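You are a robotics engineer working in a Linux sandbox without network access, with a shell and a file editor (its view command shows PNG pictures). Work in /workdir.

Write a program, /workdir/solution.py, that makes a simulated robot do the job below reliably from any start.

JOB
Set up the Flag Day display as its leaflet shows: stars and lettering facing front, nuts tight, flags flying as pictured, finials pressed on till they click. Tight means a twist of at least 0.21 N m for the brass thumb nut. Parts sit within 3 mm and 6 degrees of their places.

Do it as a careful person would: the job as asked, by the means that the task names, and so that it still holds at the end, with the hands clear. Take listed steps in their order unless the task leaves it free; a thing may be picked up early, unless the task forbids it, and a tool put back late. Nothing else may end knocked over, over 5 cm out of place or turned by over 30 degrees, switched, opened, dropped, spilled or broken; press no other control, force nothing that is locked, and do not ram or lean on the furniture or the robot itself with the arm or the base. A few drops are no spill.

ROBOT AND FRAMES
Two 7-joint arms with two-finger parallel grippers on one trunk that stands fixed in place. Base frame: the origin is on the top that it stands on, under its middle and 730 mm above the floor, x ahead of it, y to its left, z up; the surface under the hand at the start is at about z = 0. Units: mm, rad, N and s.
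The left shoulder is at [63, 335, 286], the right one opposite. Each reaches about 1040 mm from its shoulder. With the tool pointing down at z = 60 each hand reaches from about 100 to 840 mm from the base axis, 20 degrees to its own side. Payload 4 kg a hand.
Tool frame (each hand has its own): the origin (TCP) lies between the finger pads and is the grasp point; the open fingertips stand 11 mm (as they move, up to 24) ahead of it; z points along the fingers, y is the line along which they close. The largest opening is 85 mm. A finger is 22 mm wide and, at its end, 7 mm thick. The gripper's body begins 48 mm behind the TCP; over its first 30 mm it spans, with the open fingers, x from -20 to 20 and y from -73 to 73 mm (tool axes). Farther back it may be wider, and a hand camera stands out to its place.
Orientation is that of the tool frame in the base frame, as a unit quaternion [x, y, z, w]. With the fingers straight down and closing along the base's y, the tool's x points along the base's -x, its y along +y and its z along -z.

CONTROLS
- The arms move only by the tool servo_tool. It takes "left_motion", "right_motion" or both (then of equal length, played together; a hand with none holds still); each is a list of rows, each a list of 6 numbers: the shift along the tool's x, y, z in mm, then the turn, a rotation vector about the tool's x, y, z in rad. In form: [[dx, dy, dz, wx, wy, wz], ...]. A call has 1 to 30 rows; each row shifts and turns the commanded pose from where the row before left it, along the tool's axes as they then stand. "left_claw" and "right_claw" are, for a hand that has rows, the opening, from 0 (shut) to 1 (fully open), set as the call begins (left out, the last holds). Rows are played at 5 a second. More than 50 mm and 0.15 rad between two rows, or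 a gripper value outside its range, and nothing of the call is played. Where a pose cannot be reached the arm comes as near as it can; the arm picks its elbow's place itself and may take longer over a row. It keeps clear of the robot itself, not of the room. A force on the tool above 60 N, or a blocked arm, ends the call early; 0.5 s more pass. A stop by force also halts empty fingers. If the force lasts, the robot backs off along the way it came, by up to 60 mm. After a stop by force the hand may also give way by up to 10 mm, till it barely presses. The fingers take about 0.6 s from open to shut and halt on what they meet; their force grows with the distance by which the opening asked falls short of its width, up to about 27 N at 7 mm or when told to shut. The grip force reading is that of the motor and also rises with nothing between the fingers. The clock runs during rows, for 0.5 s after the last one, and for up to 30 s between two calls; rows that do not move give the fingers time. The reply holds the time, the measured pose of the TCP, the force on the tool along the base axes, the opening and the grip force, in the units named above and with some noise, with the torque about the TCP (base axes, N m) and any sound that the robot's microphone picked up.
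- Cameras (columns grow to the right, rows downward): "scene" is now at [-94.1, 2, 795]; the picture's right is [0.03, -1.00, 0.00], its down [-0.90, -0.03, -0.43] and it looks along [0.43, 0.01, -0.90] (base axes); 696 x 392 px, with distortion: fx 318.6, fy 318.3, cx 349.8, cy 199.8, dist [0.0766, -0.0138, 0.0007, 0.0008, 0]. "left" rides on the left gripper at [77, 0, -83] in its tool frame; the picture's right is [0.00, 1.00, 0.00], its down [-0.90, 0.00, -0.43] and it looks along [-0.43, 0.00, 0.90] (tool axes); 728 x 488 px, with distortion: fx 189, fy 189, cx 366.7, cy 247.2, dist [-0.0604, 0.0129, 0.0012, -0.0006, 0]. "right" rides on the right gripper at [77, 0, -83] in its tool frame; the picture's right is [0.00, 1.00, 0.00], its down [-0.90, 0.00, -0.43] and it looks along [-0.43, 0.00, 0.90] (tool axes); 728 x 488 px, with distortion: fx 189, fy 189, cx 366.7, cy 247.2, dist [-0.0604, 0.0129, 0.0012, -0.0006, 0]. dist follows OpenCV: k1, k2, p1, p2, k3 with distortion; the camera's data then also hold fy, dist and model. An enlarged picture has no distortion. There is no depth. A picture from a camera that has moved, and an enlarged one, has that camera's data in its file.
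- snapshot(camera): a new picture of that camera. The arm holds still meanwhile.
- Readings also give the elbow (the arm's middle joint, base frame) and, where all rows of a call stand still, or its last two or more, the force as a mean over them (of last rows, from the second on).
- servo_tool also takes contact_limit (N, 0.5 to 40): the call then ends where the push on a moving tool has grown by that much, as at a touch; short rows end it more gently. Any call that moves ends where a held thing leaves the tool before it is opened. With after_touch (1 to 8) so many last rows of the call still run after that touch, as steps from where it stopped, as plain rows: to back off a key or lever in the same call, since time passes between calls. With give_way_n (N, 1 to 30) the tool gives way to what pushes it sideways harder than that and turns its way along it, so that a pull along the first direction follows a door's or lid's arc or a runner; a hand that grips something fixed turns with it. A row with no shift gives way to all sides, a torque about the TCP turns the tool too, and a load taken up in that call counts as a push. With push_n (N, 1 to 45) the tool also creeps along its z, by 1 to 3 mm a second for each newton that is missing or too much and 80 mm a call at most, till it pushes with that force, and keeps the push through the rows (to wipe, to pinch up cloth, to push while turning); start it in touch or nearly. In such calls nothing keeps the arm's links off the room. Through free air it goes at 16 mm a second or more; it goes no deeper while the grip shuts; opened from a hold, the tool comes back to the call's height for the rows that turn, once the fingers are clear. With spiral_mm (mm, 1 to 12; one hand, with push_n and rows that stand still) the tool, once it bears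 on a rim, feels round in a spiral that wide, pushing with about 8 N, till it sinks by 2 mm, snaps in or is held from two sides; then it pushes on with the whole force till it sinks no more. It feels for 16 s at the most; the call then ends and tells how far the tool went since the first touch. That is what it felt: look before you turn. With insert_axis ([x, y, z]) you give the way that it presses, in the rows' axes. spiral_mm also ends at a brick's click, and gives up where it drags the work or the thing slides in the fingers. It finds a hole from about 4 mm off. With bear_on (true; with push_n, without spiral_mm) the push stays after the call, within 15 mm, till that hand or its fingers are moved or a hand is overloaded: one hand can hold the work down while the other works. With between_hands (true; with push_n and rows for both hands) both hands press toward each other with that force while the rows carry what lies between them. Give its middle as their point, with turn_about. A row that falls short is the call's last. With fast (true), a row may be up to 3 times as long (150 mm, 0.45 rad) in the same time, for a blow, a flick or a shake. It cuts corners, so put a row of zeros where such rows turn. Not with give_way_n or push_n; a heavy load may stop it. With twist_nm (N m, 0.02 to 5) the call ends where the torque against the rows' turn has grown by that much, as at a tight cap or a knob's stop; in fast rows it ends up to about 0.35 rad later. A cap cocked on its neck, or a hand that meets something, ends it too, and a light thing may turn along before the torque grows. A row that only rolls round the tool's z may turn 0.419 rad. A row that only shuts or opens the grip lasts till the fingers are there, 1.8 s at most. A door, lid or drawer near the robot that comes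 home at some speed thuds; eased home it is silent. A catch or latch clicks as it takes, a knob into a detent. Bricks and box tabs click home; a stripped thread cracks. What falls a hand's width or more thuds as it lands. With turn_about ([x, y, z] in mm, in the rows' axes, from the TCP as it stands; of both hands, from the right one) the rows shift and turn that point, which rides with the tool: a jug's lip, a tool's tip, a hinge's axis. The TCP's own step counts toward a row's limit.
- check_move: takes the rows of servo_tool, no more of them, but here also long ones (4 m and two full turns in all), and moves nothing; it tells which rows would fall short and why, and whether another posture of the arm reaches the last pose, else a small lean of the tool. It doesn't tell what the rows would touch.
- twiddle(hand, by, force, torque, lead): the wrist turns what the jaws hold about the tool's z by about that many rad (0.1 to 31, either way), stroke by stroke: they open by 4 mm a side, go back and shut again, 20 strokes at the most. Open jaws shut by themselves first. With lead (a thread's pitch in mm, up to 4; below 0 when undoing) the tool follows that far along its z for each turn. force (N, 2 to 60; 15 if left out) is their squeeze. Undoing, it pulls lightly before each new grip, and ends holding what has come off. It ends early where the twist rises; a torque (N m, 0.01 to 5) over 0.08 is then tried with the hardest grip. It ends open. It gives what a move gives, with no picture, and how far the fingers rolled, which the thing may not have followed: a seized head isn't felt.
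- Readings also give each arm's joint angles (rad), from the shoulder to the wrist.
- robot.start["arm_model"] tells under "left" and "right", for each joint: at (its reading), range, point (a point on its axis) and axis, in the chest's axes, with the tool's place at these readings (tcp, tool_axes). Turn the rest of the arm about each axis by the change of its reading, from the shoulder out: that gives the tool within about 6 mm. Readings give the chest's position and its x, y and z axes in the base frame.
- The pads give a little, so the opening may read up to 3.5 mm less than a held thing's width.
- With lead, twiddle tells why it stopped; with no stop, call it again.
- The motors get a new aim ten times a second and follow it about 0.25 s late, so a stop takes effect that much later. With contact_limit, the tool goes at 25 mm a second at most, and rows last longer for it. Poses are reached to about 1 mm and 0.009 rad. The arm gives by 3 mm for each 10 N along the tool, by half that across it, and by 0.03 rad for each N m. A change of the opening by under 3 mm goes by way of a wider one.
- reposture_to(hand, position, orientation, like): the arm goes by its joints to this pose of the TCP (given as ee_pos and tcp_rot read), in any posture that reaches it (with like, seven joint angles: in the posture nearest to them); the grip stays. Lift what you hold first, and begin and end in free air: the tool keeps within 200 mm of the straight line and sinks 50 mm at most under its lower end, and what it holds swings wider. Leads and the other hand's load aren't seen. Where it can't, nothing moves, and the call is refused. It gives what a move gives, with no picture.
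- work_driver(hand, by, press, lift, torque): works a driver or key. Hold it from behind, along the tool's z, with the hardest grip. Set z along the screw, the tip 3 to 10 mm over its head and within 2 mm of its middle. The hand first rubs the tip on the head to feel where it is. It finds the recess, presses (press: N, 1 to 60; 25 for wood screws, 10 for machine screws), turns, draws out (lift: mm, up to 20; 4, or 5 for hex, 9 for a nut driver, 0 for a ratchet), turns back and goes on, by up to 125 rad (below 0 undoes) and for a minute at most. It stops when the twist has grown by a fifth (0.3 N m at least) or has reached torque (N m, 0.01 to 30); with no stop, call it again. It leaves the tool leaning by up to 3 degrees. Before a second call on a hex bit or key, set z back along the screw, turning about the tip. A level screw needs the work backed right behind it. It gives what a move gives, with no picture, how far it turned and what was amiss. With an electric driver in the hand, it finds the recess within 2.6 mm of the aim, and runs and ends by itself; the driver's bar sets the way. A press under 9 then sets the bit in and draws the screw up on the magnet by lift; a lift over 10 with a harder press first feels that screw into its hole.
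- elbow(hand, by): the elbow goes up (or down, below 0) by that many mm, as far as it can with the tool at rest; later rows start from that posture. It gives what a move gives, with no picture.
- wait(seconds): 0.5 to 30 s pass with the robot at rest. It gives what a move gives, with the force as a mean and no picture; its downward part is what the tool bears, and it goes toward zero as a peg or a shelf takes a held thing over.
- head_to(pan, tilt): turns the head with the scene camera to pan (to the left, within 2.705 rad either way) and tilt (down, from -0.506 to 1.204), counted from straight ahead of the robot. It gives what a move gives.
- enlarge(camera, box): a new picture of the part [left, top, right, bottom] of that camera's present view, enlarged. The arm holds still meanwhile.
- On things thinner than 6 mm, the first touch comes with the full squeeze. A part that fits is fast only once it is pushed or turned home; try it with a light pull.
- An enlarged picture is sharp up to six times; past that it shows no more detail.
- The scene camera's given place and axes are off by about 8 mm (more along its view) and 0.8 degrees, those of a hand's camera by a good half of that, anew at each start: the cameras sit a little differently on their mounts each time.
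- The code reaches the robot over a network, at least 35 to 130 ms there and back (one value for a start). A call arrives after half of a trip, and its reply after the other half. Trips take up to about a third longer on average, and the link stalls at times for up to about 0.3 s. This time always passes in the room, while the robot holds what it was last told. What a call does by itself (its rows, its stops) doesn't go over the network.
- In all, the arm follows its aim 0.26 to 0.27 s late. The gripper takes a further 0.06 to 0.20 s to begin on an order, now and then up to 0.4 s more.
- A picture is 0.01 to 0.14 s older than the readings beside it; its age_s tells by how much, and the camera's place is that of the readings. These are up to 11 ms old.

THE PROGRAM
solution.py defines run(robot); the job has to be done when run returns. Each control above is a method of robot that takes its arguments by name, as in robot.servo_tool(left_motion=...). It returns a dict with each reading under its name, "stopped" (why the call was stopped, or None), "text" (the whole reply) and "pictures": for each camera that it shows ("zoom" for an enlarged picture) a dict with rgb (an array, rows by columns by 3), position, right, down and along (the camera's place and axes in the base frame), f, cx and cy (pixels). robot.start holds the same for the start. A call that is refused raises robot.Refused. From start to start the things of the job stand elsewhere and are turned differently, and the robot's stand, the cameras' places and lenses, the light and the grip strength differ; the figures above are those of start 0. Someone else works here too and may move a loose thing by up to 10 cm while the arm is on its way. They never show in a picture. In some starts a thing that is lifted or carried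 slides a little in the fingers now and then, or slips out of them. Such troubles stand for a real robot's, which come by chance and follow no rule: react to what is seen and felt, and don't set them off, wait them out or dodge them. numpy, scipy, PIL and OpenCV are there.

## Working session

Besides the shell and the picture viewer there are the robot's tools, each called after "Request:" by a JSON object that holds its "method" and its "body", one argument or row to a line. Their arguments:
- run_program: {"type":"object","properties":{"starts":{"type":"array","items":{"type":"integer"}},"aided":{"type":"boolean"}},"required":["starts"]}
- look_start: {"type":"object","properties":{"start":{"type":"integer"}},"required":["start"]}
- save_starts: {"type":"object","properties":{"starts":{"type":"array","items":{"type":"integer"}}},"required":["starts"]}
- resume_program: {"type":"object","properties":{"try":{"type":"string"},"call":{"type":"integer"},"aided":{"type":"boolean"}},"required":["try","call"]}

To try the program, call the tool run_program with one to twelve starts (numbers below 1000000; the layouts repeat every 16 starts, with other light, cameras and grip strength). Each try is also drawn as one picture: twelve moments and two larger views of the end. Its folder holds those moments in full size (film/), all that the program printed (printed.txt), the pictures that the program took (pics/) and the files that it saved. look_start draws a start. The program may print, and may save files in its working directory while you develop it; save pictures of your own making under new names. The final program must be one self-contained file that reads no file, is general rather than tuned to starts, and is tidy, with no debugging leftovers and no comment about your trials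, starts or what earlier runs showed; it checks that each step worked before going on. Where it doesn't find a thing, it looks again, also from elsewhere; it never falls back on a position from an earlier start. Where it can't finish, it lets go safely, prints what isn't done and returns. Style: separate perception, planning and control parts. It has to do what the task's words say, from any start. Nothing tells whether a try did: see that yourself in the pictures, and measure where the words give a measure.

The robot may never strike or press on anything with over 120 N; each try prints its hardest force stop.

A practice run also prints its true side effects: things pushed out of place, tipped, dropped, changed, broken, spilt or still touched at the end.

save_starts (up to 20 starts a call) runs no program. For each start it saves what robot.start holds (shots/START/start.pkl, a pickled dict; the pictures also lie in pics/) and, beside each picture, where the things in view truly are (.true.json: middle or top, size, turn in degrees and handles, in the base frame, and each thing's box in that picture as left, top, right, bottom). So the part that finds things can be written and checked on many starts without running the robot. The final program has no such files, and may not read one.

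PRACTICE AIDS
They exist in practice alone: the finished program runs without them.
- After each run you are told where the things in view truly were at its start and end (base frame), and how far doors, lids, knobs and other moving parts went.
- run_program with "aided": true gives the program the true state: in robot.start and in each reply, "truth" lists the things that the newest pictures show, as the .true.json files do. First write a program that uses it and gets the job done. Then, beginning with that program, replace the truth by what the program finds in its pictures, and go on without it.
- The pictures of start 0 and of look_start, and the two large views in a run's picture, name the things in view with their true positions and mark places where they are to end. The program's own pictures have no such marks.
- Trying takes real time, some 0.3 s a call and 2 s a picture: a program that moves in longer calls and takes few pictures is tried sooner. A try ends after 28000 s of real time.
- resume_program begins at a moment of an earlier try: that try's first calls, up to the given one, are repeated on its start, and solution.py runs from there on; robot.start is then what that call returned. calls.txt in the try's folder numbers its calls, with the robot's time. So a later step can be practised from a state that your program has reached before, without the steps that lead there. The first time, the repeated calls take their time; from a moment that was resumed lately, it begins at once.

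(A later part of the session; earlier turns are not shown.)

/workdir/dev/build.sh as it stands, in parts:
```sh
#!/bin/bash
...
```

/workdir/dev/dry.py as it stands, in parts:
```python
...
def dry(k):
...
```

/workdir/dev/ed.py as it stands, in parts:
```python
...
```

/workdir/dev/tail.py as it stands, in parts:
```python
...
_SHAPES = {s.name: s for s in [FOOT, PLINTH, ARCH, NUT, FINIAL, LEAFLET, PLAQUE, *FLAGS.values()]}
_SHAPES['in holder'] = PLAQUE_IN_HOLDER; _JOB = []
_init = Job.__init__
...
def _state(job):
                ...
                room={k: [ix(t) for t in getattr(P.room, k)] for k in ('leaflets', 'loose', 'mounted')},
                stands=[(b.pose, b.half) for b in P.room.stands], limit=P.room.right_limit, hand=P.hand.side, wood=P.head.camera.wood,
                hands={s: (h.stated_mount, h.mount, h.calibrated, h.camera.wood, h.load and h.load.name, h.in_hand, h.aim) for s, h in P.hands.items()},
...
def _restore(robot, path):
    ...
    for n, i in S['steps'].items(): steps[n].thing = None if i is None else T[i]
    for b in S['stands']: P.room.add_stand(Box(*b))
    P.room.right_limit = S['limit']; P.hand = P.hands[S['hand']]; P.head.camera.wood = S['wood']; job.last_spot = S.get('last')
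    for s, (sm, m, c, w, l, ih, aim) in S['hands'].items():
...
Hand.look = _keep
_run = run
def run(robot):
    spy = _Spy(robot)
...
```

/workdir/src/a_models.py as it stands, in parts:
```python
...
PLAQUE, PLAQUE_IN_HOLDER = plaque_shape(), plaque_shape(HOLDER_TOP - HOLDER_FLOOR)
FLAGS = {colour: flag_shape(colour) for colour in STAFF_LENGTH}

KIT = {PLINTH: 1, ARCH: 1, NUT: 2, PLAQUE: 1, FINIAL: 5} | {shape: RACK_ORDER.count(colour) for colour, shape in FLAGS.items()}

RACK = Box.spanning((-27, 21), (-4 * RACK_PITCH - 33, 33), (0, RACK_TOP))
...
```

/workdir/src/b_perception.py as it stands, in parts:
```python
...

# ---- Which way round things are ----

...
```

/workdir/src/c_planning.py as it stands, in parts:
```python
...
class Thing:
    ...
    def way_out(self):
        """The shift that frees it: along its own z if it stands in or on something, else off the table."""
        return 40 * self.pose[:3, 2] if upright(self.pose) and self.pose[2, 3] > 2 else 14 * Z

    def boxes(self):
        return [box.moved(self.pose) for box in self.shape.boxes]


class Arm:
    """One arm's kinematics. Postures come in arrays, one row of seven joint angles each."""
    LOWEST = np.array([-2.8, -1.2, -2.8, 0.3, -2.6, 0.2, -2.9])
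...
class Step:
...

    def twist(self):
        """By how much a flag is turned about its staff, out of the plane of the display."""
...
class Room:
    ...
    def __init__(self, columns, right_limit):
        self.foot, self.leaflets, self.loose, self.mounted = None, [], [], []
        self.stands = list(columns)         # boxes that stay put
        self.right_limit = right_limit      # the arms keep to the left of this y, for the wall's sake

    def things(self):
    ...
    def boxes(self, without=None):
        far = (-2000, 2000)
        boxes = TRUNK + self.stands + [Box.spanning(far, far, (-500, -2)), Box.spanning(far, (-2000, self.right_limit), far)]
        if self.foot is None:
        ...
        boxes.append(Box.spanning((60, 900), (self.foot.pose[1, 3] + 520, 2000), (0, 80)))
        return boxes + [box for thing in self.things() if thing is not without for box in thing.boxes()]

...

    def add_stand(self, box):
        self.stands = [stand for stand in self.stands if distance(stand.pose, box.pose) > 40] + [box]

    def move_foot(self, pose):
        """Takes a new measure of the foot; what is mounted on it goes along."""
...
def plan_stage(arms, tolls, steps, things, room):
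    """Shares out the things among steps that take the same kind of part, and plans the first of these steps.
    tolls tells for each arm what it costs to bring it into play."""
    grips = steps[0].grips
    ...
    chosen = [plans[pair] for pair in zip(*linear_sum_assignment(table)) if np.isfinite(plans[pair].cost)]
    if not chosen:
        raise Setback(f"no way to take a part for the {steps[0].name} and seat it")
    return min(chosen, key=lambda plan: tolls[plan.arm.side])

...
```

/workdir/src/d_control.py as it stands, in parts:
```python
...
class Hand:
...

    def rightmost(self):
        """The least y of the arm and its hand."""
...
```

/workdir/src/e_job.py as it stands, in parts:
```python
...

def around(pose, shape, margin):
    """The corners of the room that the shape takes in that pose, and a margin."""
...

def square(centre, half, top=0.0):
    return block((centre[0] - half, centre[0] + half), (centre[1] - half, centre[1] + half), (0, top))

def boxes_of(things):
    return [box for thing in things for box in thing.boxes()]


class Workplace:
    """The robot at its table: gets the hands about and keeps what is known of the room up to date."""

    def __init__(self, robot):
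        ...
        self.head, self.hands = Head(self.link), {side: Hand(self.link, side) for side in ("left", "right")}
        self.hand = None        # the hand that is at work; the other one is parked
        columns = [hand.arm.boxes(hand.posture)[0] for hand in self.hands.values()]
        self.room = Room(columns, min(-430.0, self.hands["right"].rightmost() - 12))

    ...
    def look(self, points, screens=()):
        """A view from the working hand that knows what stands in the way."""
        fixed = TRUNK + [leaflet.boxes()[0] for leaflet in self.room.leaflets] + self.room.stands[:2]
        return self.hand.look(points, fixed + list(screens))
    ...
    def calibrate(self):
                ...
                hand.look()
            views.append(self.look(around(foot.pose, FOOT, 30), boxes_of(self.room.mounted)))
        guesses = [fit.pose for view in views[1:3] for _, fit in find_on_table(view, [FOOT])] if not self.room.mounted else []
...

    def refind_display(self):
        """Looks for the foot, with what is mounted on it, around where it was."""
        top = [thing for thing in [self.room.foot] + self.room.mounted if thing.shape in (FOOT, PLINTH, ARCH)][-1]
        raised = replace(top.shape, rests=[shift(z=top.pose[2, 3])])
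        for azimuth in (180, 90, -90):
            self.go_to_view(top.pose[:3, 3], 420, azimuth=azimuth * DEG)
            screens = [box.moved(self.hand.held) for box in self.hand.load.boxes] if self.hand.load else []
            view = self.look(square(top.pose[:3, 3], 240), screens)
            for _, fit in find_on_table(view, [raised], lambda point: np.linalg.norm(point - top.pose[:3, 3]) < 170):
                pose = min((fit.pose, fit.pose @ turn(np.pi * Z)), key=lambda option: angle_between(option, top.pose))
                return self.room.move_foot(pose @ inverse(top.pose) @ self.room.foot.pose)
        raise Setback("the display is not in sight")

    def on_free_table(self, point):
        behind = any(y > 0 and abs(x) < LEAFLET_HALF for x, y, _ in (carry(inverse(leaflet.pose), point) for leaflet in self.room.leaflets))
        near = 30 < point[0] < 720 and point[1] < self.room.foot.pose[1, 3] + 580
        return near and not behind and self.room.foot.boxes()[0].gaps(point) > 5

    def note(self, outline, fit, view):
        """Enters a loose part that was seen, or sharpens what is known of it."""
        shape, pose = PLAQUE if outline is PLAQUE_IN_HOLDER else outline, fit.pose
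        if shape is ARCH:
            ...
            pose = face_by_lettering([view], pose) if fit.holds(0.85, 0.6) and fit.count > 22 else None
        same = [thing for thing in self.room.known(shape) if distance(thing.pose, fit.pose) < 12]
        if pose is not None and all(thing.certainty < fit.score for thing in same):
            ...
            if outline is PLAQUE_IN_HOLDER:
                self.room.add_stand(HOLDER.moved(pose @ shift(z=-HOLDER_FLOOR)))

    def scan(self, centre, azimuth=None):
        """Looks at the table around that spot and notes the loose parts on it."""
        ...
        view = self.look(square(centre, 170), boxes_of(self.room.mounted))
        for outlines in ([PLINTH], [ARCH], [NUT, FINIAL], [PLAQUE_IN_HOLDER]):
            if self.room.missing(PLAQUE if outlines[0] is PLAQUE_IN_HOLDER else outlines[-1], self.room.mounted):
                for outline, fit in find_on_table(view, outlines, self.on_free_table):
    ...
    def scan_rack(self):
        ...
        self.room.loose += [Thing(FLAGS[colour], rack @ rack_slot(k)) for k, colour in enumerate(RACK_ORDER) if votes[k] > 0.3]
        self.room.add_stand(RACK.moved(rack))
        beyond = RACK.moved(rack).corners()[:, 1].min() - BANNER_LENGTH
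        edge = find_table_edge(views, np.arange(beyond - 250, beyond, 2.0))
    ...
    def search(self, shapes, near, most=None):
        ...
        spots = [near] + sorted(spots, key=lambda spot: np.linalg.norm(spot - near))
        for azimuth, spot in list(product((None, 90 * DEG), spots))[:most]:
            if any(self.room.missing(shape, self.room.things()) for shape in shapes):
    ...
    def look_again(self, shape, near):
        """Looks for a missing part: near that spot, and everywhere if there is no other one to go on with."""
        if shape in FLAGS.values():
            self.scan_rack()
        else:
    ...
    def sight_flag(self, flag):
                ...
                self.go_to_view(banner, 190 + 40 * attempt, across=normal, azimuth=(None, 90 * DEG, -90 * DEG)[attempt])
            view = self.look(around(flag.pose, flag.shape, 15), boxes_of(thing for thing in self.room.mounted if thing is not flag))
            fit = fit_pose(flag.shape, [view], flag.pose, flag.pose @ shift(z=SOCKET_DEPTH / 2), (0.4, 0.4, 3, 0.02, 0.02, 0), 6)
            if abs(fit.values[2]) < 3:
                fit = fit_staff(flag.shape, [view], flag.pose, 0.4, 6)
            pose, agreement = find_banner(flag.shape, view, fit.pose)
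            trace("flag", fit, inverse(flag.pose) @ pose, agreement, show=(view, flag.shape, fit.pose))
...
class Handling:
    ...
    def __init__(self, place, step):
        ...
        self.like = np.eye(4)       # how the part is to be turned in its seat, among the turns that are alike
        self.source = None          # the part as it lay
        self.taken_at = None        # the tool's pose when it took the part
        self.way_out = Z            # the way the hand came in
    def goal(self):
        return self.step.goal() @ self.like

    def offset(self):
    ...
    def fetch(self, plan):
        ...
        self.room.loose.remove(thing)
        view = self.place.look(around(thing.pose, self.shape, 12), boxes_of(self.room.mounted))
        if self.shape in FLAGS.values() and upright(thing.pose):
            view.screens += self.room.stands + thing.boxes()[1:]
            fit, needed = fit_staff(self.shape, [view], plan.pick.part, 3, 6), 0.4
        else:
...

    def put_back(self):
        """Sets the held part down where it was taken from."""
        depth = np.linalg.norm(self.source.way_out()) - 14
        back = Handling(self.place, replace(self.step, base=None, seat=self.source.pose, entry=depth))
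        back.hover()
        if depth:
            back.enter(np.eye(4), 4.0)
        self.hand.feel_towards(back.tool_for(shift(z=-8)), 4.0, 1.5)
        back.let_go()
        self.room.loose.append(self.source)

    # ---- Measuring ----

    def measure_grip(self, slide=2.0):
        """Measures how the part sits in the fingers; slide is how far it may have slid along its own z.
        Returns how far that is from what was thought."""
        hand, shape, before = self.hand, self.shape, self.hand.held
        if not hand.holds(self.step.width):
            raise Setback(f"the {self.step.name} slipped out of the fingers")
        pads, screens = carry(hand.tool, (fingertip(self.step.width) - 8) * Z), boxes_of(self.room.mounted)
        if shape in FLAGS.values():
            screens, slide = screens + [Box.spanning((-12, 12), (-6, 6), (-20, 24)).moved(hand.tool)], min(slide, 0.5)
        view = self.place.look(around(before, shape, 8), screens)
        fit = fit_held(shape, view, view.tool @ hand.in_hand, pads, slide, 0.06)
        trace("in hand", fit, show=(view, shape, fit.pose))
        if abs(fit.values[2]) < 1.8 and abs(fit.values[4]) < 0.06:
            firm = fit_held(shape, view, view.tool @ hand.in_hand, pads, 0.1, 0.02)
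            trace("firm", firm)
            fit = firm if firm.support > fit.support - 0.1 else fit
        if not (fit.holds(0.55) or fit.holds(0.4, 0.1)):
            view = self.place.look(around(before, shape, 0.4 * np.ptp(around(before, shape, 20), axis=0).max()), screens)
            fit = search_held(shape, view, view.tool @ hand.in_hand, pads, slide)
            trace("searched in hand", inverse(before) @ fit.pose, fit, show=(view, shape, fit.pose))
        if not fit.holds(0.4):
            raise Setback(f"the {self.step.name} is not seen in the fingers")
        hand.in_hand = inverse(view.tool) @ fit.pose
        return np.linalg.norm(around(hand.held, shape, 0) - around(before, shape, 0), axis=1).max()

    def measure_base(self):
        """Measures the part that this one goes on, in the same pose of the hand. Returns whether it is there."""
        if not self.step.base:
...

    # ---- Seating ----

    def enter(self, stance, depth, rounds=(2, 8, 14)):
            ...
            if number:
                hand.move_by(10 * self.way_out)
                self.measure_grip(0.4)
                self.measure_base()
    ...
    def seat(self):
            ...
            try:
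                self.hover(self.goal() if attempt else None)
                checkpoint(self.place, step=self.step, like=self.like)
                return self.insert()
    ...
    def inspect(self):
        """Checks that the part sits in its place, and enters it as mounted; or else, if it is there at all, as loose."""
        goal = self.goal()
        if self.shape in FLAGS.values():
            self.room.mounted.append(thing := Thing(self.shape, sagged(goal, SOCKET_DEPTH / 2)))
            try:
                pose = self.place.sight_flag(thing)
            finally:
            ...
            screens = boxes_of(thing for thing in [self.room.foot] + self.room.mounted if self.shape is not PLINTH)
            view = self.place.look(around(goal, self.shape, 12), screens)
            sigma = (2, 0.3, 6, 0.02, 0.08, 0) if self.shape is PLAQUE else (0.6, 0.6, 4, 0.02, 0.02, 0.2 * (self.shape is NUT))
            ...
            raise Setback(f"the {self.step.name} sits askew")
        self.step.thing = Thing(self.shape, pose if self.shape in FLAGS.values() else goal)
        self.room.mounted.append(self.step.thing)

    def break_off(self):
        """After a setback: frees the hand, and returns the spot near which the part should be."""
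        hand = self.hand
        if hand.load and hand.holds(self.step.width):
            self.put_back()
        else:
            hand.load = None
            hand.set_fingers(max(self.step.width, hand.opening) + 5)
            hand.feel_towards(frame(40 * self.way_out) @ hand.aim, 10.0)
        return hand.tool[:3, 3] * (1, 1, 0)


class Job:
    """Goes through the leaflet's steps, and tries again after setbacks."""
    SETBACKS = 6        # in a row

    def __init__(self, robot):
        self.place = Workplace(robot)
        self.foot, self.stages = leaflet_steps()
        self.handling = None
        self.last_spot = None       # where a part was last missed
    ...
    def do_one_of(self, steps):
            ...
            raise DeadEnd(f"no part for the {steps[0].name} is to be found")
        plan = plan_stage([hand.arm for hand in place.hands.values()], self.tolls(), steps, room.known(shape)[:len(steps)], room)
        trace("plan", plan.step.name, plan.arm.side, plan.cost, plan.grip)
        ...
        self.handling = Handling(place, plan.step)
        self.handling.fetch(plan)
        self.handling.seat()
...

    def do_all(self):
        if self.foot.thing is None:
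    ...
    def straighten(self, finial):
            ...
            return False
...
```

```bash
cd /workdir/dev && python3 - <<'EOF'
from ed import *
# models
sub(A,"""FLAGS = {colour: flag_shape(colour) for colour in STAFF_LENGTH}
""","""FLAGS = {colour: flag_shape(colour) for colour in STAFF_LENGTH}
FALLEN_FINIAL = replace(FINIAL, rests=[shift(z=7.5) @ turn(88.6 * DEG * Y)])
PART_OF = {PLAQUE_IN_HOLDER: PLAQUE, FALLEN_FINIAL: FINIAL}
""")
# planning
sub(C,"""        self.foot, self.leaflets, self.loose, self.mounted = None, [], [], []
        self.stands = list(columns)         # boxes that stay put
""","""        self.foot, self.leaflets, self.loose, self.mounted = None, [], [], []
        self.columns = columns              # the boxes of the arms' feet
        self.stands = {}                    # the poses of the rack and of the plaque's holder
""")
sub(C,"boxes = TRUNK + self.stands + [Box","boxes = TRUNK + self.columns + self.stand_boxes() + [Box")
cut(C,"    def add_stand(","    def move_foot(",'''    def stand_boxes(self):
        return [box.moved(pose) for box, pose in self.stands.items()]

    def free_spots(self):
        """A few spots on the table with room around them, that both hands can get at."""
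        spots = np.array(list(product(range(200, 500, 50), range(-250, 251, 50), [0])), float)
        room = np.min([box.gaps(spots + 90 * Z) for box in self.boxes()] + [box.gaps(spots) for box in boxes_of(self.things())], axis=0)
        return spots[np.argsort(np.abs(spots[:, 1]) / 20 - room)[:5]]

    def homes(self, shape):
        """Poses in which a loose part of that shape can stand."""
        if shape in FLAGS.values():
            slots = [self.stands[RACK] @ rack_slot(number) for number in range(len(RACK_ORDER))]
            return [slot for slot in slots if all(distance(slot, thing.pose) > 20 for thing in self.loose if upright(thing.pose))]
        if shape is PLAQUE:
            return [self.stands[HOLDER] @ shift(z=HOLDER_FLOOR) @ turn(angle * Z) for angle in (0, np.pi)]
        return [on_table(x, y, heading(self.foot.pose)) for x, y, _ in self.free_spots()]

''')
sub(C,'''class Arm:
    """One arm's''','''def boxes_of(things):
    return [box for thing in things for box in thing.boxes()]


class Arm:
    """One arm's''')
sub(C,"return boxes + [box for thing in self.things() if thing is not without for box in thing.boxes()]","return boxes + boxes_of(thing for thing in self.things() if thing is not without)")
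sub(C,'''        return 40 * self.pose[:3, 2] if upright''','''        return 40 * self.pose[:3, 2] if upright''')
sub(C,'''    def twist(self):''','''    def towards(self, home):
        """The step that only stands the part in that pose."""
        return replace(self, base=None, seat=home, entry=np.linalg.norm(Thing(self.shape, home).way_out()) - 14)

    def twist(self):''')
# job
cut(J,"def around(","def square(",'''def around(pose, points, margin):
    """The points as the pose carries them, spread out by the margin."""
    return np.vstack([carry(pose, points) + margin * way for way in np.vstack([np.eye(3), -np.eye(3)])])


''')
cut(J,"def boxes_of(","class Workplace","")
sub(J,"+ self.room.stands[:2]","+ self.room.columns")
sub(J,"around(foot.pose, FOOT, 30)","around(foot.pose, FOOT.points, 30)")
sub(J,"""        self.hand = None        # the hand that is at work; the other one is parked
""","""        self.hand = None        # the hand that is at work; the other one is parked
        self.searches = 0       # how often a part has gone missing
""")
cut(J,"    def refind_display(","    def on_free_table(",'''    def refind_display(self):
        """Looks from two sides whether the foot, with what is mounted on it, has been moved, and where to."""
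        def refined(pose):
            for view, screens in zip(views, fixed):
                view.screens = screens + [box.moved(pose @ inverse(foot.pose)) for box in boxes_of(self.room.mounted)]
            return fit_on_table(FOOT, views, pose, 6)

        foot, views = self.room.foot, []
        for azimuth in (-90, 90):
            self.go_to_view(foot.pose[:3, 3], 400, azimuth=azimuth * DEG)
            views.append(self.look(square(foot.pose[:3, 3], 230), self.hand.load_boxes()))
        fixed, top = [view.screens for view in views], [foot, *self.room.mounted[:2]][-1]
        raised = replace(top.shape, rests=[shift(z=top.pose[2, 3])])
        found = [fit.pose for view in views for _, fit in find_on_table(view, [raised], lambda point: np.linalg.norm(point - top.pose[:3, 3]) < 170)]
        found = [min((pose, pose @ turn(np.pi * Z)), key=lambda option: angle_between(option, top.pose)) for pose in found]
        fit = max((refined(pose @ inverse(top.pose) @ foot.pose) for pose in [top.pose] + found), key=lambda option: option.score)
        trace("display", inverse(foot.pose) @ fit.pose, fit, show=(views[0], FOOT, fit.pose))
        if fit.holds(0.7) and np.linalg.norm(carry(fit.pose, FOOT.points) - carry(foot.pose, FOOT.points), axis=1).max() > 2:
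            self.room.move_foot(fit.pose)

''')
sub(J,"self.room.foot.pose[1, 3] + 580","self.room.foot.pose[1, 3] + 500")
sub(J,"shape, pose = PLAQUE if outline is PLAQUE_IN_HOLDER else outline, fit.pose","shape, pose = PART_OF.get(outline, outline), fit.pose")
sub(J,"                self.room.add_stand(HOLDER.moved(pose @ shift(z=-HOLDER_FLOOR)))","                self.room.stands[HOLDER] = pose @ shift(z=-HOLDER_FLOOR)")
sub(J,"""        for outlines in ([PLINTH], [ARCH], [NUT, FINIAL], [PLAQUE_IN_HOLDER]):
            if self.room.missing(PLAQUE if outlines[0] is PLAQUE_IN_HOLDER else outlines[-1], self.room.mounted):""",
"""        for outlines in ([PLINTH], [ARCH], [NUT, FINIAL] + [FALLEN_FINIAL] * (self.searches > 0), [PLAQUE_IN_HOLDER]):
            if self.room.missing(PART_OF.get(outlines[-1], outlines[-1]), self.room.mounted):""")
sub(J,"        self.room.add_stand(RACK.moved(rack))\n","        self.room.stands[RACK] = rack\n")
sub(J,"list(product((None, 90 * DEG), spots))[:most]","list(product((2.0 * self.searches or None, 2.0 * self.searches + np.pi / 2), spots))[:most]")
sub(J,'''go on with."""
        if shape in''','''go on with."""
        self.searches += 1
        if shape in''')
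sub(J,"""            view = self.look(around(flag.pose, flag.shape, 15), boxes_of(thing for thing in self.room.mounted if thing is not flag))
            fit = fit_pose(flag.shape, [view], flag.pose, flag.pose @ shift(z=SOCKET_DEPTH / 2), (0.4, 0.4, 3, 0.02, 0.02, 0), 6)
            if abs(fit.values[2]) < 3:
                fit = fit_staff(flag.shape, [view], flag.pose, 0.4, 6)
""","""            sight = np.vstack([around(flag.pose, flag.shape.points, 15), flag.boxes()[1].corners()])
            view = self.look(sight, boxes_of(thing for thing in self.room.mounted if thing is not flag))
            fit = fit_mounted_staff(flag.shape, view, flag.pose)
""")
sub(B,"# ---- Which way round",'''def fit_mounted_staff(shape, view, guess):
    """A staff that should be home in its socket, where it can lean a little."""
    axes = guess @ shift(z=SOCKET_DEPTH / 2)
    fit = fit_pose(shape, [view], guess, axes, (0.4, 0.4, 3, 0.02, 0.02, 0), 6)
    return fit if abs(fit.values[2]) > 3 else fit_pose(shape, [view], guess, axes, (0.4, 0.4, 0, 0.02, 0.02, 0), 6)


# ---- Which way round''')
sub(D,"""    def rightmost(self):""","""    def load_boxes(self):
        return [box.moved(self.held) for box in self.load.boxes] if self.load else []

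    def rightmost(self):""")
sub(J,"""        self.source = None          # the part as it lay
""","""        self.correction = np.eye(4)     # takes the seat to where the hand's camera sees it
        self.source = None          # the part as it lay
""")
sub(J,"        return self.step.goal() @ self.like\n","        return self.correction @ self.step.goal() @ self.like\n")
sub(J,"around(thing.pose, self.shape, 12)","around(thing.pose, self.shape.points, 12)")
sub(J,"""            view.screens += self.room.stands + thing.boxes()[1:]
            fit, needed = fit_staff(self.shape, [view], plan.pick.part, 3, 6), 0.4""","""            view.screens += self.room.stand_boxes() + thing.boxes()[1:]
            fit, needed = fit_staff(self.shape, view, plan.pick.part, -150, 0.008), 0.55""")
cut(J,"    def put_back(","    # ---- Seating ----",'''    def put_back(self):
        """Sets the held part down where it was taken from."""
        back = Handling(self.place, self.step.towards(self.source.pose))
        back.hover()
        if back.step.entry > 1:
            back.enter(np.eye(4), 4.0)
        self.hand.feel_towards(back.tool_for(shift(z=-8)), 4.0, 1.5)
        back.let_go()
        self.room.loose.append(replace(self.source, pose=back.goal()))

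    def set_down(self):
        """Lowers the part, as it is held, onto a free spot of the table."""
        hand, bulk = self.hand, self.hand.bulk()
        lowest = (carry(hand.tool, bulk[:, :3])[:, 2] - bulk[:, 3]).min()
        tools = np.array([shift(*(spot - hand.held[:3, 3])[:2], 30 - lowest) @ hand.tool for spot in self.room.free_spots()])
        costs, postures = rate(hand.arm, tools[:, None], bulk, self.place.obstacles())
        if not np.isfinite(costs.min()):
            raise DeadEnd(f"there is no room to set the {self.step.name} down")
        self.place.travel(tools[costs.argmin()], postures[costs.argmin()])
        hand.feel_towards(shift(z=-45) @ hand.aim, 3.0, 2.0)
        self.way_out = Z
        self.let_go()

    # ---- Measuring ----

    def measure_grip(self, slide=2.0):
        """Measures how the part sits in the fingers; slide is how far it may have slid along its own z.
        Returns how far that is from what was thought."""
        hand, shape, before = self.hand, self.shape, self.hand.held
        if not hand.holds(self.step.width):
            raise Setback(f"the {self.step.name} slipped out of the fingers")
        pads, screens = carry(hand.tool, (fingertip(self.step.width) - 8) * Z), boxes_of(self.room.mounted)
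        sight = around(before, shape.points, 12)
        if shape in FLAGS.values():
            screens.append(Box.spanning((-12, 12), (-6, 6), (-20, 24)).moved(hand.tool))
            sight = around(before, np.outer((0, 90), Z), 26)
        view = self.place.look(sight, screens)
        fit = locate_held(shape, view, view.tool @ hand.in_hand, pads, slide)
        trace("in hand", inverse(view.tool @ hand.in_hand) @ fit.pose, fit, show=(view, shape, fit.pose))
        if fit.holds(0.5):
            hand.in_hand = inverse(view.tool) @ fit.pose
        return np.linalg.norm(carry(hand.held, shape.points) - carry(before, shape.points), axis=1).max()

    def measure_base(self):
        """Measures the part that this one goes on, in the same pose of the hand. Returns whether it is plainly in its place."""
        if not self.step.base:
            return True
        base, seat = self.step.base.thing, self.step.goal()
        screens = self.hand.load_boxes()
        screens += boxes_of(thing for thing in self.room.mounted if thing is not base and (base.shape is FOOT or thing.shape is not PLINTH))
        if base.shape in FLAGS.values():
            view = self.place.look(carry(seat, block((-25, 25), (-25, 25), (-60, 30))), screens + base.boxes()[1:])
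            fit, play = fit_staff(base.shape, view, base.pose, SOCKET_DEPTH / 2, 0.003), 11.0
        else:
            view = self.place.look(around(base.pose, base.shape.points, 10), screens)
            fit, play = fit_pose(base.shape, [view], base.pose, base.pose, (1, 1, 0, 0, 0, 0.01), 4), 2.2
        trace("base", (inverse(seat) @ fit.pose @ inverse(base.pose) @ seat)[:3, 3], fit, show=(view, base.shape, fit.pose))
        near = distance(fit.pose @ inverse(base.pose) @ seat, seat) < play
        self.correction = fit.pose @ inverse(base.pose) if near and fit.holds(0.5) else np.eye(4)
        return near and fit.holds(0.65)

    def hover(self, tried=None):
        """Brings the held part over its seat, and measures both there."""
        doubted = False
        for _ in range(5):
            reach = plan_hover(self.hand.arm, self.step, inverse(self.hand.in_hand), self.place.obstacles(), tried)
            self.like, self.way_out = inverse(self.step.goal()) @ reach.part, self.step.goal()[:3, 2]
            self.place.travel(reach.hover, reach.posture)
            moved = self.measure_grip()
            if self.taken_at is not None and self.shape in FLAGS.values() and moved < 4:
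                self.source.pose = self.taken_at @ self.hand.in_hand
            self.taken_at = None
            if moved > 7:
                continue
            if self.measure_base() or doubted:
                return
            self.place.refind_display()
            doubted = True
        raise Setback(f"the {self.step.name} cannot be brought over its seat")

''')
sub(J,"                hand.move_by(10 * self.way_out)\n                self.measure_grip(0.4)","                hand.move_by(18 * self.way_out)\n                self.measure_grip(0.4)")
sub(J,"""                self.hover(self.goal() if attempt else None)
""","""                if attempt == 2:
                    self.place.refind_display()
                self.hover(self.goal() if attempt else None)
""")
sub(J,'''as loose."""
        goal = self.goal()
''','''as loose."""
        goal = self.step.goal() @ self.like
''')
sub(J,"around(goal, self.shape, 12)","around(goal, self.shape.points, 12)")
sub(J,"""        self.step.thing = Thing(self.shape, pose if self.shape in FLAGS.values() else goal)
""","""        if self.shape in FLAGS.values():
            goal = sagged(goal, SOCKET_DEPTH / 2) @ turn(heading(inverse(goal) @ pose) * Z)
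        self.step.thing = Thing(self.shape, goal)
""")
cut(J,"    def break_off(","class Job:",'''    def break_off(self):
        """After a setback: frees the hand, and returns the spot near which the part should be."""
        hand = self.hand
        if hand.load and hand.holds(self.step.width):
            try:
                self.put_back()
            except Setback as setback:
                trace("not put back:", setback)
                hand.feel_towards(shift(z=45) @ hand.aim, 10.0)
                self.set_down()
        else:
            if hand.load and np.linalg.norm((hand.held - self.source.pose)[:2, 3]) < 25:
                self.room.loose.append(self.source)     # it has most likely fallen back
            hand.load = None
            hand.set_fingers(max(self.step.width, hand.opening) + 5)
            hand.feel_towards(frame(40 * self.way_out) @ hand.aim, 10.0)
        return hand.tool[:3, 3] * (1, 1, 0)


''')
cut(J,"        plan = plan_stage([hand.arm","        self.handling.fetch(plan)",'''        things = room.known(shape)[:len(steps)]
        plan = plan_stage(self.arms, self.tolls(), steps, things, room)
        if plan is None:
            return self.stand_up(steps[0], things)
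        trace("plan", plan.step.name, plan.arm.side, plan.cost, plan.grip)
        place.take_over(plan.arm.side)
        self.handling = Handling(place, plan.step)
''')
sub(J,"    def do_all(self):",'''    def stand_up(self, step, things):
        """Moves a part that cannot be seated from where it lies to where it stands free."""
        place = self.place
        plan = plan_stage(self.arms, self.tolls(), [step.towards(home) for home in place.room.homes(step.shape)], things, place.room)
        if plan is None:
            place.room.loose = [thing for thing in place.room.loose if thing not in things]
            raise Setback(f"the part for the {step.name} cannot be got at")
        trace("plan", "standing " + plan.step.name, plan.arm.side, plan.cost, plan.grip)
        place.take_over(plan.arm.side)
        self.handling = Handling(place, step)
        self.handling.fetch(plan)
        self.handling.source, self.handling.taken_at = Thing(step.shape, plan.step.seat, np.inf), None
        self.handling.put_back()
        self.handling = None
        raise Setback(f"the part for the {step.name} had to be moved first")

    def do_all(self):''')
sub(J,"plan_regrip([hand.arm for hand in place.hands.values()], ","plan_regrip(self.arms, ")
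sub(J,"        self.foot, self.stages = leaflet_steps()\n","        self.arms = [hand.arm for hand in self.place.hands.values()]\n        self.foot, self.stages = leaflet_steps()\n")
sub(C,"""    if not chosen:
        raise Setback(f"no way to take a part for the {steps[0].name} and seat it")
    return min(chosen, key=lambda plan: tolls[plan.arm.side])""","""    return min(chosen, key=lambda plan: tolls[plan.arm.side], default=None)""")
sub(C,"plans the first of these steps.\n","plans the first of these steps, if any can be.\n")
# tail
sub(TAIL,"stands=[(b.pose, b.half) for b in P.room.stands]","stands={'rack' if b is RACK else 'holder': p for b, p in P.room.stands.items()}, searches=P.searches")
sub(TAIL,"    for b in S['stands']: P.room.add_stand(Box(*b))\n","""    if isinstance(S['stands'], dict): P.room.stands = {RACK if k == 'rack' else HOLDER: p for k, p in S['stands'].items()}; P.searches = S['searches']
    else: P.room.stands = {k: p @ inverse(k.pose) for p, h in S['stands'][2:] for k in (RACK, HOLDER) if np.allclose(h, k.half)}
""")
sub(TAIL,"_SHAPES['in holder'] = PLAQUE_IN_HOLDER;","_SHAPES['in holder'] = PLAQUE_IN_HOLDER; _SHAPES['fallen'] = FALLEN_FINIAL;")
EOF
grep -n "around(\|\.stands\|add_stand" ../src/*.py | cut -c1-170; cat dry.py
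```

```text
../src/c_planning.py:380:        self.stands = {}                    # the poses of the rack and of the plaque's holder
../src/c_planning.py:404:        return [box.moved(pose) for box, pose in self.stands.items()]
../src/c_planning.py:415:            slots = [self.stands[RACK] @ rack_slot(number) for number in range(len(RACK_ORDER))]
../src/c_planning.py:418:            return [self.stands[HOLDER] @ shift(z=HOLDER_FLOOR) @ turn(angle * Z) for angle in (0, np.pi)]
../src/e_job.py:7:def around(pose, points, margin):
../src/e_job.py:85:            views.append(self.look(around(foot.pose, FOOT.points, 30), boxes_of(self.room.mounted)))
../src/e_job.py:135:                self.room.stands[HOLDER] = pose @ shift(z=-HOLDER_FLOOR)
../src/e_job.py:158:        self.room.stands[RACK] = rack
../src/e_job.py:201:            sight = np.vstack([around(flag.pose, flag.shape.points, 15), flag.boxes()[1].corners()])
../src/e_job.py:240:        view = self.place.look(around(thing.pose, self.shape.points, 12), boxes_of(self.room.mounted))
../src/e_job.py:297:        sight = around(before, shape.points, 12)
../src/e_job.py:300:            sight = around(before, np.outer((0, 90), Z), 26)
../src/e_job.py:319:            view = self.place.look(around(base.pose, base.shape.points, 10), screens)
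../src/e_job.py:531:            view = self.place.look(around(goal, self.shape.points, 12), screens)
from t9 import *
import sys
class R: pass
def world(k):
    s=pickle.load(open(f'/workdir/shots/{k}/start.pkl','rb')); r=R(); r.start=s; r.Refused=Exception
    job=Job(r); P=job.place; room=P.room; th=truth(k)
    room.foot=[t for t in th if t.shape is FOOT][0]; room.loose=[t for t in th if t.shape is not FOOT]; job.foot.thing=room.foot
    v=P.head.camera.view(s['pictures']['scene'],stated_pose(s['pictures']['scene']))
    ls=find_leaflets(v); fp=room.foot.pose[:3,3]
    if not any(abs(l[1,3]-fp[1])<200 for l in ls): ls.append(on_table(fp[0]+200,fp[1]+50,-90*DEG))
    room.leaflets=[Thing(LEAFLET,l) for l in ls]
    w=room.known(FLAGS['white'])[0]; rack=w.pose@shift(z=-RACK_FLOOR); room.add_stand(RACK.moved(rack))
    room.right_limit=min(room.right_limit,fp[1]-(480 if k==3 else 452))
    room.add_stand(HOLDER.moved(room.known(PLAQUE)[0].pose@shift(z=-HOLDER_FLOOR)))
    return job
def dry(k):
    job=world(k); P=job.place; room=P.room; arms=[h.arm for h in P.hands.values()]; side='right'; cal={'right'}; out=[]; t0=time.time()
    for steps in job.stages:
        while todo:=[s for s in steps if s.thing is None]:
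            tolls={s:0 if s==side else .25 if s in cal else .5 for s in ('left','right')}
            try: plan=plan_stage(arms,tolls,todo,room.known(todo[0].shape)[:len(todo)],room)
            except Setback as e: out.append('FAIL[%s %s]'%([s.name for s in todo],[t.pose[:2,3] for t in room.known(todo[0].shape)])); print(k,' '.join(out),flush=True); return job
            side=plan.arm.side; cal.add(side); room.loose.remove(plan.thing); st=plan.step
            other=[a for a in arms if a is not plan.arm][0]; boxes=room.boxes()+other.boxes(other.parked)
            reach=seat_reaches(plan.arm,st,[plan.grip],boxes)[0]; start=frame(plan.thing.way_out())@plan.pick.part@plan.grip
            q=plan.arm.solve(start[None],plan.pick.posture[2])[0][0]
            try: n=len(plan_route(plan.arm,start,q,reach.hover,reach.posture,carried_bulk(st.shape,inverse(plan.grip),st.width),boxes))
            except Setback: n=99
            tilt=np.arccos(-plan.grip[2,2])/DEG
            out.append('%s%s:%.1f%s%s'%(''.join(w[0] for w in st.name.split() if w not in('of','the')),'@L' if side=='left' else '',plan.cost,'/%d'%tilt if tilt>20 else '',{2:'',3:'v',99:'NOROUTE'}[n]))
            st.thing=Thing(st.shape,sagged(reach.part,15) if st.shape in FLAGS.values() else reach.part); room.mounted.append(st.thing)
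    print(k,' '.join(out),'%.0fs'%(time.time()-t0),flush=True)
if __name__=='__main__':
    for k in map(int,sys.argv[1:]): dry(k)
```

```bash
cd /workdir/dev && python3 - <<'EOF'
from ed import *
cut(J,"        same = [thing for thing in self.room.known(shape)","    def scan(self",'''        same = [thing for thing in self.room.known(shape) if np.linalg.norm(thing.middle() - Thing(shape, fit.pose).middle()) < 16]
        if pose is not None and all(thing.certainty < fit.score for thing in same):
            self.room.loose = [thing for thing in self.room.loose if thing not in same] + [Thing(shape, pose, fit.score, outline)]
            if shape is PLAQUE:
                self.room.stands[HOLDER] = self.room.known(PLAQUE)[0].pose @ shift(z=-HOLDER_FLOOR)

''')
sub(C,'''    def boxes(self):
        return [box.moved(self.pose) for box in self.shape.boxes]
''','''    def middle(self):
        return carry(self.pose, self.shape.points.mean(axis=0))

    def boxes(self):
        return [box.moved(self.pose) for box in self.shape.boxes]
''')
sub('dev/dry.py',"room.add_stand(RACK.moved(rack))","room.stands[RACK]=rack")
sub('dev/dry.py',"room.add_stand(HOLDER.moved(room.known(PLAQUE)[0].pose@shift(z=-HOLDER_FLOOR)))","room.stands[HOLDER]=room.known(PLAQUE)[0].pose@shift(z=-HOLDER_FLOOR)")
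sub('dev/dry.py',"""            try: plan=plan_stage(arms,tolls,todo,room.known(todo[0].shape)[:len(todo)],room)
            except Setback as e: out""","""            plan=plan_stage(arms,tolls,todo,room.known(todo[0].shape)[:len(todo)],room)
            if plan is None: out""")
EOF
cat > t39.py <<'EOF'
from cases import *
# scan views: gold things, with and without the fallen finial
for d in sorted(glob.glob('/workdir/runs/03[01]_*')):
    run=d.split('/')[-1]; n=0; ns=[]; known=[]
    for l in open(d+'/log.txt'):
        if m:=re.match(r"(\d+) enlar",l): n=int(m[1])
        elif l.startswith('* seen') and n not in ns and n<45: ns.append(n)
        elif m:=re.match(r'\* (nut|finial|plinth|arch|plaque) <(.*?)> (\S+)',l): known.append((m[1],pose_of(m[2])))
    out=[]
    for n in ns:
        v=load(run,n)
        for sh,f in find_on_table(v,[NUT,FINIAL,FALLEN_FINIAL],lambda p:30<p[0]<720):
            mid=Thing(sh,f.pose).middle(); k=min(known,key=lambda k:np.linalg.norm(k[1][:2,3]-mid[:2])); dd=np.linalg.norm(k[1][:2,3]-mid[:2])
            ok=dd<4 and sh is not FALLEN_FINIAL and k[0]==sh.name
            out.append('.' if ok else '[%d %s%s~%s %.0f %.2f/%d]'%(n,'F' if sh is FALLEN_FINIAL else '',sh.name,k[0],dd,f.support,f.count))
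    print(run,len([k for k in known if k[0] in('nut','finial')]),''.join(out))
EOF
time python3 t39.py
```

```text
030_start1 7 .................
030_start2 7 ...[17 Ffinial~finial 3 1.00/30].[17 Ffinial~finial 4 0.94/17]..........
030_start4 6 ...[16 Ffinial~finial 2 0.95/20]...[20 Ffinial~nut 7 0.77/23]...................[34 Ffinial~finial 3 0.80/16]
030_start5 3 ..............
031_start11 6 .......................[35 Ffinial~finial 1 0.95/18][35 Ffinial~finial 3 1.00/21]
031_start15 7 ..............
031_start35 7 ..............
031_start6 7 ..[16 Ffinial~finial 1 0.90/28]..[16 Ffinial~finial 2 0.93/28]..............
real	0m30.817s
user	0m30.897s
sys	0m0.120s
```

```bash
cd /workdir/dev && python3 - <<'EOF'
from ed import *
sub(J,"""        if pose is not None and all(thing.certainty < fit.score for thing in same):
            self.room.loose = [thing for thing in self.room.loose if thing not in same] + [Thing(shape, pose, fit.score, outline)]""",
"""        certainty = fit.score - 100 * (outline is FALLEN_FINIAL)     # from afar, one that stands can look as if it lay
        if pose is not None and all(thing.certainty < certainty for thing in same):
            self.room.loose = [thing for thing in self.room.loose if thing not in same] + [Thing(shape, pose, certainty, outline)]""")
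sub(TAIL,"_run = run\n","""_fetch = Handling.fetch; DROP = {}
def _fetch_and_drop(self, plan):
    _fetch(self, plan)
    if 'truth' in self.place.link.robot.first and self.step.name in DROP:
        up, tip = DROP.pop(self.step.name); h = self.hand; trace('TEST DROP', up, tip)
        h.glide(shift(z=up) @ h.aim @ turn(tip * Y)); h.play([STILL] * 2, self.step.width + 6); h.squeeze()
Handling.fetch = _fetch_and_drop
_run = run
""")
EOF
./build.sh; (timeout 500 python3 dry.py 8 9 10 & timeout 500 python3 dry.py 12 13 14; wait)
```

```text
built
8 p:0.4 a:0.1 ln:0.1 rn:0.1 p:1.0/30 wf:0.1 rbf:0.8 lbf:0.2 rrf:1.0 lrf:0.6/33 flrf:0.4/30 frrf:0.2 flbf:0.0 frbf:0.0 fwf:0.1 47s
12 p:0.5 a:0.1 ln:0.5 rn:0.1 p:1.1/30 wf:0.1 rbf:0.7 lbf:0.1v rrf:0.5 lrf:0.6/33 flrf:0.4/30 frrf:0.0 flbf:0.1 frbf:0.0 fwf:0.1 47s
9 p:0.4 a:0.1 ln:0.1 rn:0.2 p:1.0/30 wf:0.1 rbf:0.8 lbf:0.2v rrf:0.9 lrf:0.6/33 flrf:0.5/30 frrf:0.1 flbf:0.1 frbf:0.0 fwf:0.1 51s
13 p:0.4 a:0.1 ln:0.1 rn:0.4 p:1.5 wf:0.1 rbf:0.5 lbf:0.1 rrf:0.9 lrf:0.3v flrf:0.5/30 frrf:0.6 frbf:0.5/30 fwf:0.3/30 flbf:0.4/30 54s
10 p:0.4 a:0.0 ln:0.1 rn:0.1 p:1.1/30 wf:0.1 rbf:0.8 lbf:0.2 rrf:0.8 lrf:0.6/33v flrf:0.5/30 frrf:0.1 flbf:0.1 frbf:0.1 fwf:0.1 48s
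14 p:0.4 a:0.1 ln:0.1 rn:0.5 p:1.0/30 wf:0.1 rbf:0.8 lbf:0.2 rrf:1.1v lrf:0.5/21 flrf:0.7/30 frrf:0.4 flbf:0.3 frbf:0.1 fwf:0.1 48s
```

Request:
{"method": "run_program", "body": {
  "starts": [8,9,10,12]
}}

```text
start 8: the program ran to its end; ended at 1136 s after 529 calls; force stops 0; side effects: none; picture: runs/032_start8/film.png
truly, at the start (base frame, mm): cast iron foot middle [338.0, -44.0, 27.0], turned -92.0 degrees; red plinth middle [247.0, 170.0, 6.0], turned 178.0 degrees; starred arch middle [563.0, 229.0, 32.0], turned -151.0 degrees; red-staffed tin flag middle [197.0, -326.0, 84.0], turned -74.0 degrees; blue-staffed tin flag middle [304.0, -296.0, 91.0], turned -74.0 degrees; white-staffed tin flag middle [412.0, -265.0, 99.0], turned -74.0 degrees; blue-staffed tin flag middle [358.0, -280.0, 91.0], turned -74.0 degrees; red-staffed tin flag middle [251.0, -311.0, 84.0], turned -74.0 degrees; flag day plaque middle [463.0, -27.0, 26.0], turned -66.0 degrees; gilt finial middle [181.0, -6.0, 17.0], turned 161.0 degrees; gilt finial middle [203.0, 37.0, 17.0], turned -173.0 degrees; gilt finial middle [246.0, 35.0, 17.0], turned 164.0 degrees; gilt finial middle [204.0, -76.0, 17.0], turned 12.0 degrees; gilt finial middle [250.0, -157.0, 17.0], turned 155.0 degrees; brass thumb nut middle [449.0, 109.0, 7.0], turned -173.0 degrees; brass thumb nut middle [489.0, -136.0, 7.0], turned 165.0 degrees
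truly, at the end (base frame, mm): cast iron foot middle [338.0, -44.0, 27.0], turned -92.0 degrees; red plinth middle [350.0, -45.0, 24.0], turned -92.0 degrees; starred arch middle [350.0, -45.0, 62.0], turned -92.0 degrees; red-staffed tin flag middle [338.0, 59.0, 80.0], turned 91.0 degrees; blue-staffed tin flag middle [347.0, -124.0, 122.0], turned -93.0 degrees; white-staffed tin flag middle [365.0, -84.0, 153.0], turned -92.0 degrees; blue-staffed tin flag middle [353.0, 35.0, 122.0], turned 90.0 degrees; red-staffed tin flag middle [330.0, -147.0, 80.0], turned -93.0 degrees; flag day plaque middle [298.0, -42.0, 27.0], turned -92.0 degrees; gilt finial middle [367.0, -50.0, 250.0], turned 128.0 degrees; gilt finial middle [357.0, 37.0, 219.0], turned 172.0 degrees; gilt finial middle [348.0, -126.0, 219.0], turned 85.0 degrees; gilt finial middle [329.0, -180.0, 164.0], turned -40.0 degrees; gilt finial middle [340.0, 92.0, 164.0], turned -102.0 degrees; brass thumb nut middle [347.0, -142.0, 51.0], turned 120.0 degrees; brass thumb nut middle [353.0, 54.0, 51.0], turned 122.0 degrees

start 9: the program ran to its end; ended at 952 s after 420 calls; force stops 0; side effects: none; picture: runs/032_start9/film.png
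truly, at the start (base frame, mm): cast iron foot middle [365.0, -32.0, 27.0], turned -91.0 degrees; red plinth middle [257.0, 160.0, 6.0], turned -9.0 degrees; starred arch middle [257.0, 299.0, 32.0], turned -19.0 degrees; red-staffed tin flag middle [207.0, -334.0, 84.0], turned -94.0 degrees; blue-staffed tin flag middle [319.0, -343.0, 91.0], turned -94.0 degrees; white-staffed tin flag middle [430.0, -351.0, 99.0], turned -94.0 degrees; blue-staffed tin flag middle [375.0, -346.0, 91.0], turned -94.0 degrees; red-staffed tin flag middle [263.0, -338.0, 84.0], turned -94.0 degrees; flag day plaque middle [473.0, -25.0, 26.0], turned -85.0 degrees; gilt finial middle [255.0, 75.0, 17.0], turned 143.0 degrees; gilt finial middle [277.0, 21.0, 17.0], turned -149.0 degrees; gilt finial middle [196.0, -2.0, 17.0], turned 173.0 degrees; gilt finial middle [232.0, 3.0, 17.0], turned -144.0 degrees; gilt finial middle [276.0, -165.0, 17.0], turned -118.0 degrees; brass thumb nut middle [427.0, 152.0, 7.0], turned 165.0 degrees; brass thumb nut middle [361.0, -219.0, 7.0], turned 169.0 degrees
truly, at the end (base frame, mm): cast iron foot middle [365.0, -32.0, 27.0], turned -91.0 degrees; red plinth middle [377.0, -32.0, 24.0], turned 89.0 degrees; starred arch middle [376.0, -32.0, 62.0], turned -91.0 degrees; red-staffed tin flag middle [366.0, 71.0, 80.0], turned 88.0 degrees; blue-staffed tin flag middle [378.0, 47.0, 122.0], turned 91.0 degrees; white-staffed tin flag middle [390.0, -72.0, 153.0], turned -94.0 degrees; blue-staffed tin flag middle [376.0, -111.0, 122.0], turned -90.0 degrees; red-staffed tin flag middle [358.0, -135.0, 80.0], turned -92.0 degrees; flag day plaque middle [325.0, -30.0, 27.0], turned -91.0 degrees; gilt finial middle [376.0, -114.0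, 219.0], turned 81.0 degrees; gilt finial middle [357.0, -167.0, 164.0], turned 89.0 degrees; gilt finial middle [381.0, 49.0, 219.0], turned -32.0 degrees; gilt finial middle [393.0, -38.0, 250.0], turned -163.0 degrees; gilt finial middle [368.0, 104.0, 164.0], turned -12.0 degrees; brass thumb nut middle [375.0, -130.0, 51.0], turned 129.0 degrees; brass thumb nut middle [379.0, 66.0, 51.0], turned 126.0 degrees

start 10: the program ran to its end; ended at 1087 s after 491 calls; force stops 0; side effects: none; picture: runs/032_start10/film.png
truly, at the start (base frame, mm): cast iron foot middle [357.0, -26.0, 27.0], turned -89.0 degrees; red plinth middle [355.0, 161.0, 6.0], turned 1.0 degrees; starred arch middle [292.0, 276.0, 32.0], turned -157.0 degrees; red-staffed tin flag middle [223.0, -342.0, 84.0], turned -88.0 degrees; blue-staffed tin flag middle [335.0, -337.0, 91.0], turned -88.0 degrees; white-staffed tin flag middle [447.0, -333.0, 99.0], turned -88.0 degrees; blue-staffed tin flag middle [391.0, -335.0, 91.0], turned -88.0 degrees; red-staffed tin flag middle [279.0, -340.0, 84.0], turned -88.0 degrees; flag day plaque middle [458.0, -35.0, 26.0], turned -79.0 degrees; gilt finial middle [151.0, -41.0, 17.0], turned -47.0 degrees; gilt finial middle [221.0, 42.0, 17.0], turned 157.0 degrees; gilt finial middle [215.0, -5.0, 17.0], turned 125.0 degrees; gilt finial middle [226.0, -48.0, 17.0], turned -159.0 degrees; gilt finial middle [245.0, -173.0, 17.0], turned 116.0 degrees; brass thumb nut middle [463.0, 63.0, 7.0], turned 180.0 degrees; brass thumb nut middle [450.0, -182.0, 7.0], turned -168.0 degrees
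truly, at the end (base frame, mm): cast iron foot middle [356.0, -26.0, 27.0], turned -89.0 degrees; red plinth middle [368.0, -27.0, 24.0], turned 91.0 degrees; starred arch middle [368.0, -27.0, 62.0], turned -89.0 degrees; red-staffed tin flag middle [353.0, 76.0, 80.0], turned 90.0 degrees; blue-staffed tin flag middle [368.0, 53.0, 122.0], turned 92.0 degrees; white-staffed tin flag middle [386.0, -66.0, 153.0], turned -89.0 degrees; blue-staffed tin flag middle [370.0, -106.0, 122.0], turned -90.0 degrees; red-staffed tin flag middle [354.0, -130.0, 80.0], turned -89.0 degrees; flag day plaque middle [317.0, -26.0, 27.0], turned -89.0 degrees; gilt finial middle [388.0, -32.0, 250.0], turned -68.0 degrees; gilt finial middle [372.0, -108.0, 219.0], turned 98.0 degrees; gilt finial middle [353.0, -163.0, 164.0], turned 40.0 degrees; gilt finial middle [372.0, 55.0, 219.0], turned -50.0 degrees; gilt finial middle [352.0, 109.0, 164.0], turned -132.0 degrees; brass thumb nut middle [370.0, -124.0, 51.0], turned 132.0 degrees; brass thumb nut middle [367.0, 72.0, 51.0], turned -169.0 degrees
Stopped, because the flags do not stay straight. Not done: the last check.

start 12: the program ran to its end; ended at 1011 s after 429 calls; force stops 0; side effects: none; picture: runs/032_start12/film.png
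truly, at the start (base frame, mm): cast iron foot middle [366.0, -32.0, 27.0], turned -86.0 degrees; red plinth middle [327.0, 166.0, 6.0], turned -171.0 degrees; starred arch middle [292.0, 258.0, 32.0], turned 0.0 degrees; red-staffed tin flag middle [182.0, -255.0, 84.0], turned -90.0 degrees; blue-staffed tin flag middle [294.0, -256.0, 91.0], turned -90.0 degrees; white-staffed tin flag middle [406.0, -257.0, 99.0], turned -90.0 degrees; blue-staffed tin flag middle [350.0, -257.0, 91.0], turned -90.0 degrees; red-staffed tin flag middle [238.0, -255.0, 84.0], turned -90.0 degrees; flag day plaque middle [471.0, -44.0, 26.0], turned -82.0 degrees; gilt finial middle [145.0, -48.0, 17.0], turned -53.0 degrees; gilt finial middle [250.0, 87.0, 17.0], turned -148.0 degrees; gilt finial middle [244.0, 40.0, 17.0], turned -30.0 degrees; gilt finial middle [196.0, -2.0, 17.0], turned -165.0 degrees; gilt finial middle [219.0, -137.0, 17.0], turned 153.0 degrees; brass thumb nut middle [482.0, 71.0, 7.0], turned -171.0 degrees; brass thumb nut middle [486.0, -146.0, 7.0], turned -175.0 degrees
truly, at the end (base frame, mm): cast iron foot middle [366.0, -32.0, 27.0], turned -86.0 degrees; red plinth middle [378.0, -32.0, 24.0], turned -86.0 degrees; starred arch middle [377.0, -32.0, 62.0], turned -86.0 degrees; red-staffed tin flag middle [354.0, 70.0, 80.0], turned 98.0 degrees; blue-staffed tin flag middle [371.0, 47.0, 122.0], turned 96.0 degrees; white-staffed tin flag middle [395.0, -70.0, 153.0], turned -85.0 degrees; blue-staffed tin flag middle [385.0, -111.0, 122.0], turned -84.0 degrees; red-staffed tin flag middle [369.0, -136.0, 80.0], turned -89.0 degrees; flag day plaque middle [326.0, -35.0, 27.0], turned -86.0 degrees; gilt finial middle [392.0, -36.0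, 250.0], turned -63.0 degrees; gilt finial middle [374.0, -168.0, 164.0], turned 150.0 degrees; gilt finial middle [385.0, -113.0, 219.0], turned -85.0 degrees; gilt finial middle [374.0, 50.0, 219.0], turned -50.0 degrees; gilt finial middle [355.0, 103.0, 164.0], turned -58.0 degrees; brass thumb nut middle [371.0, 66.0, 51.0], turned 73.0 degrees; brass thumb nut middle [385.0, -129.0, 51.0], turned 9.0 degrees
```

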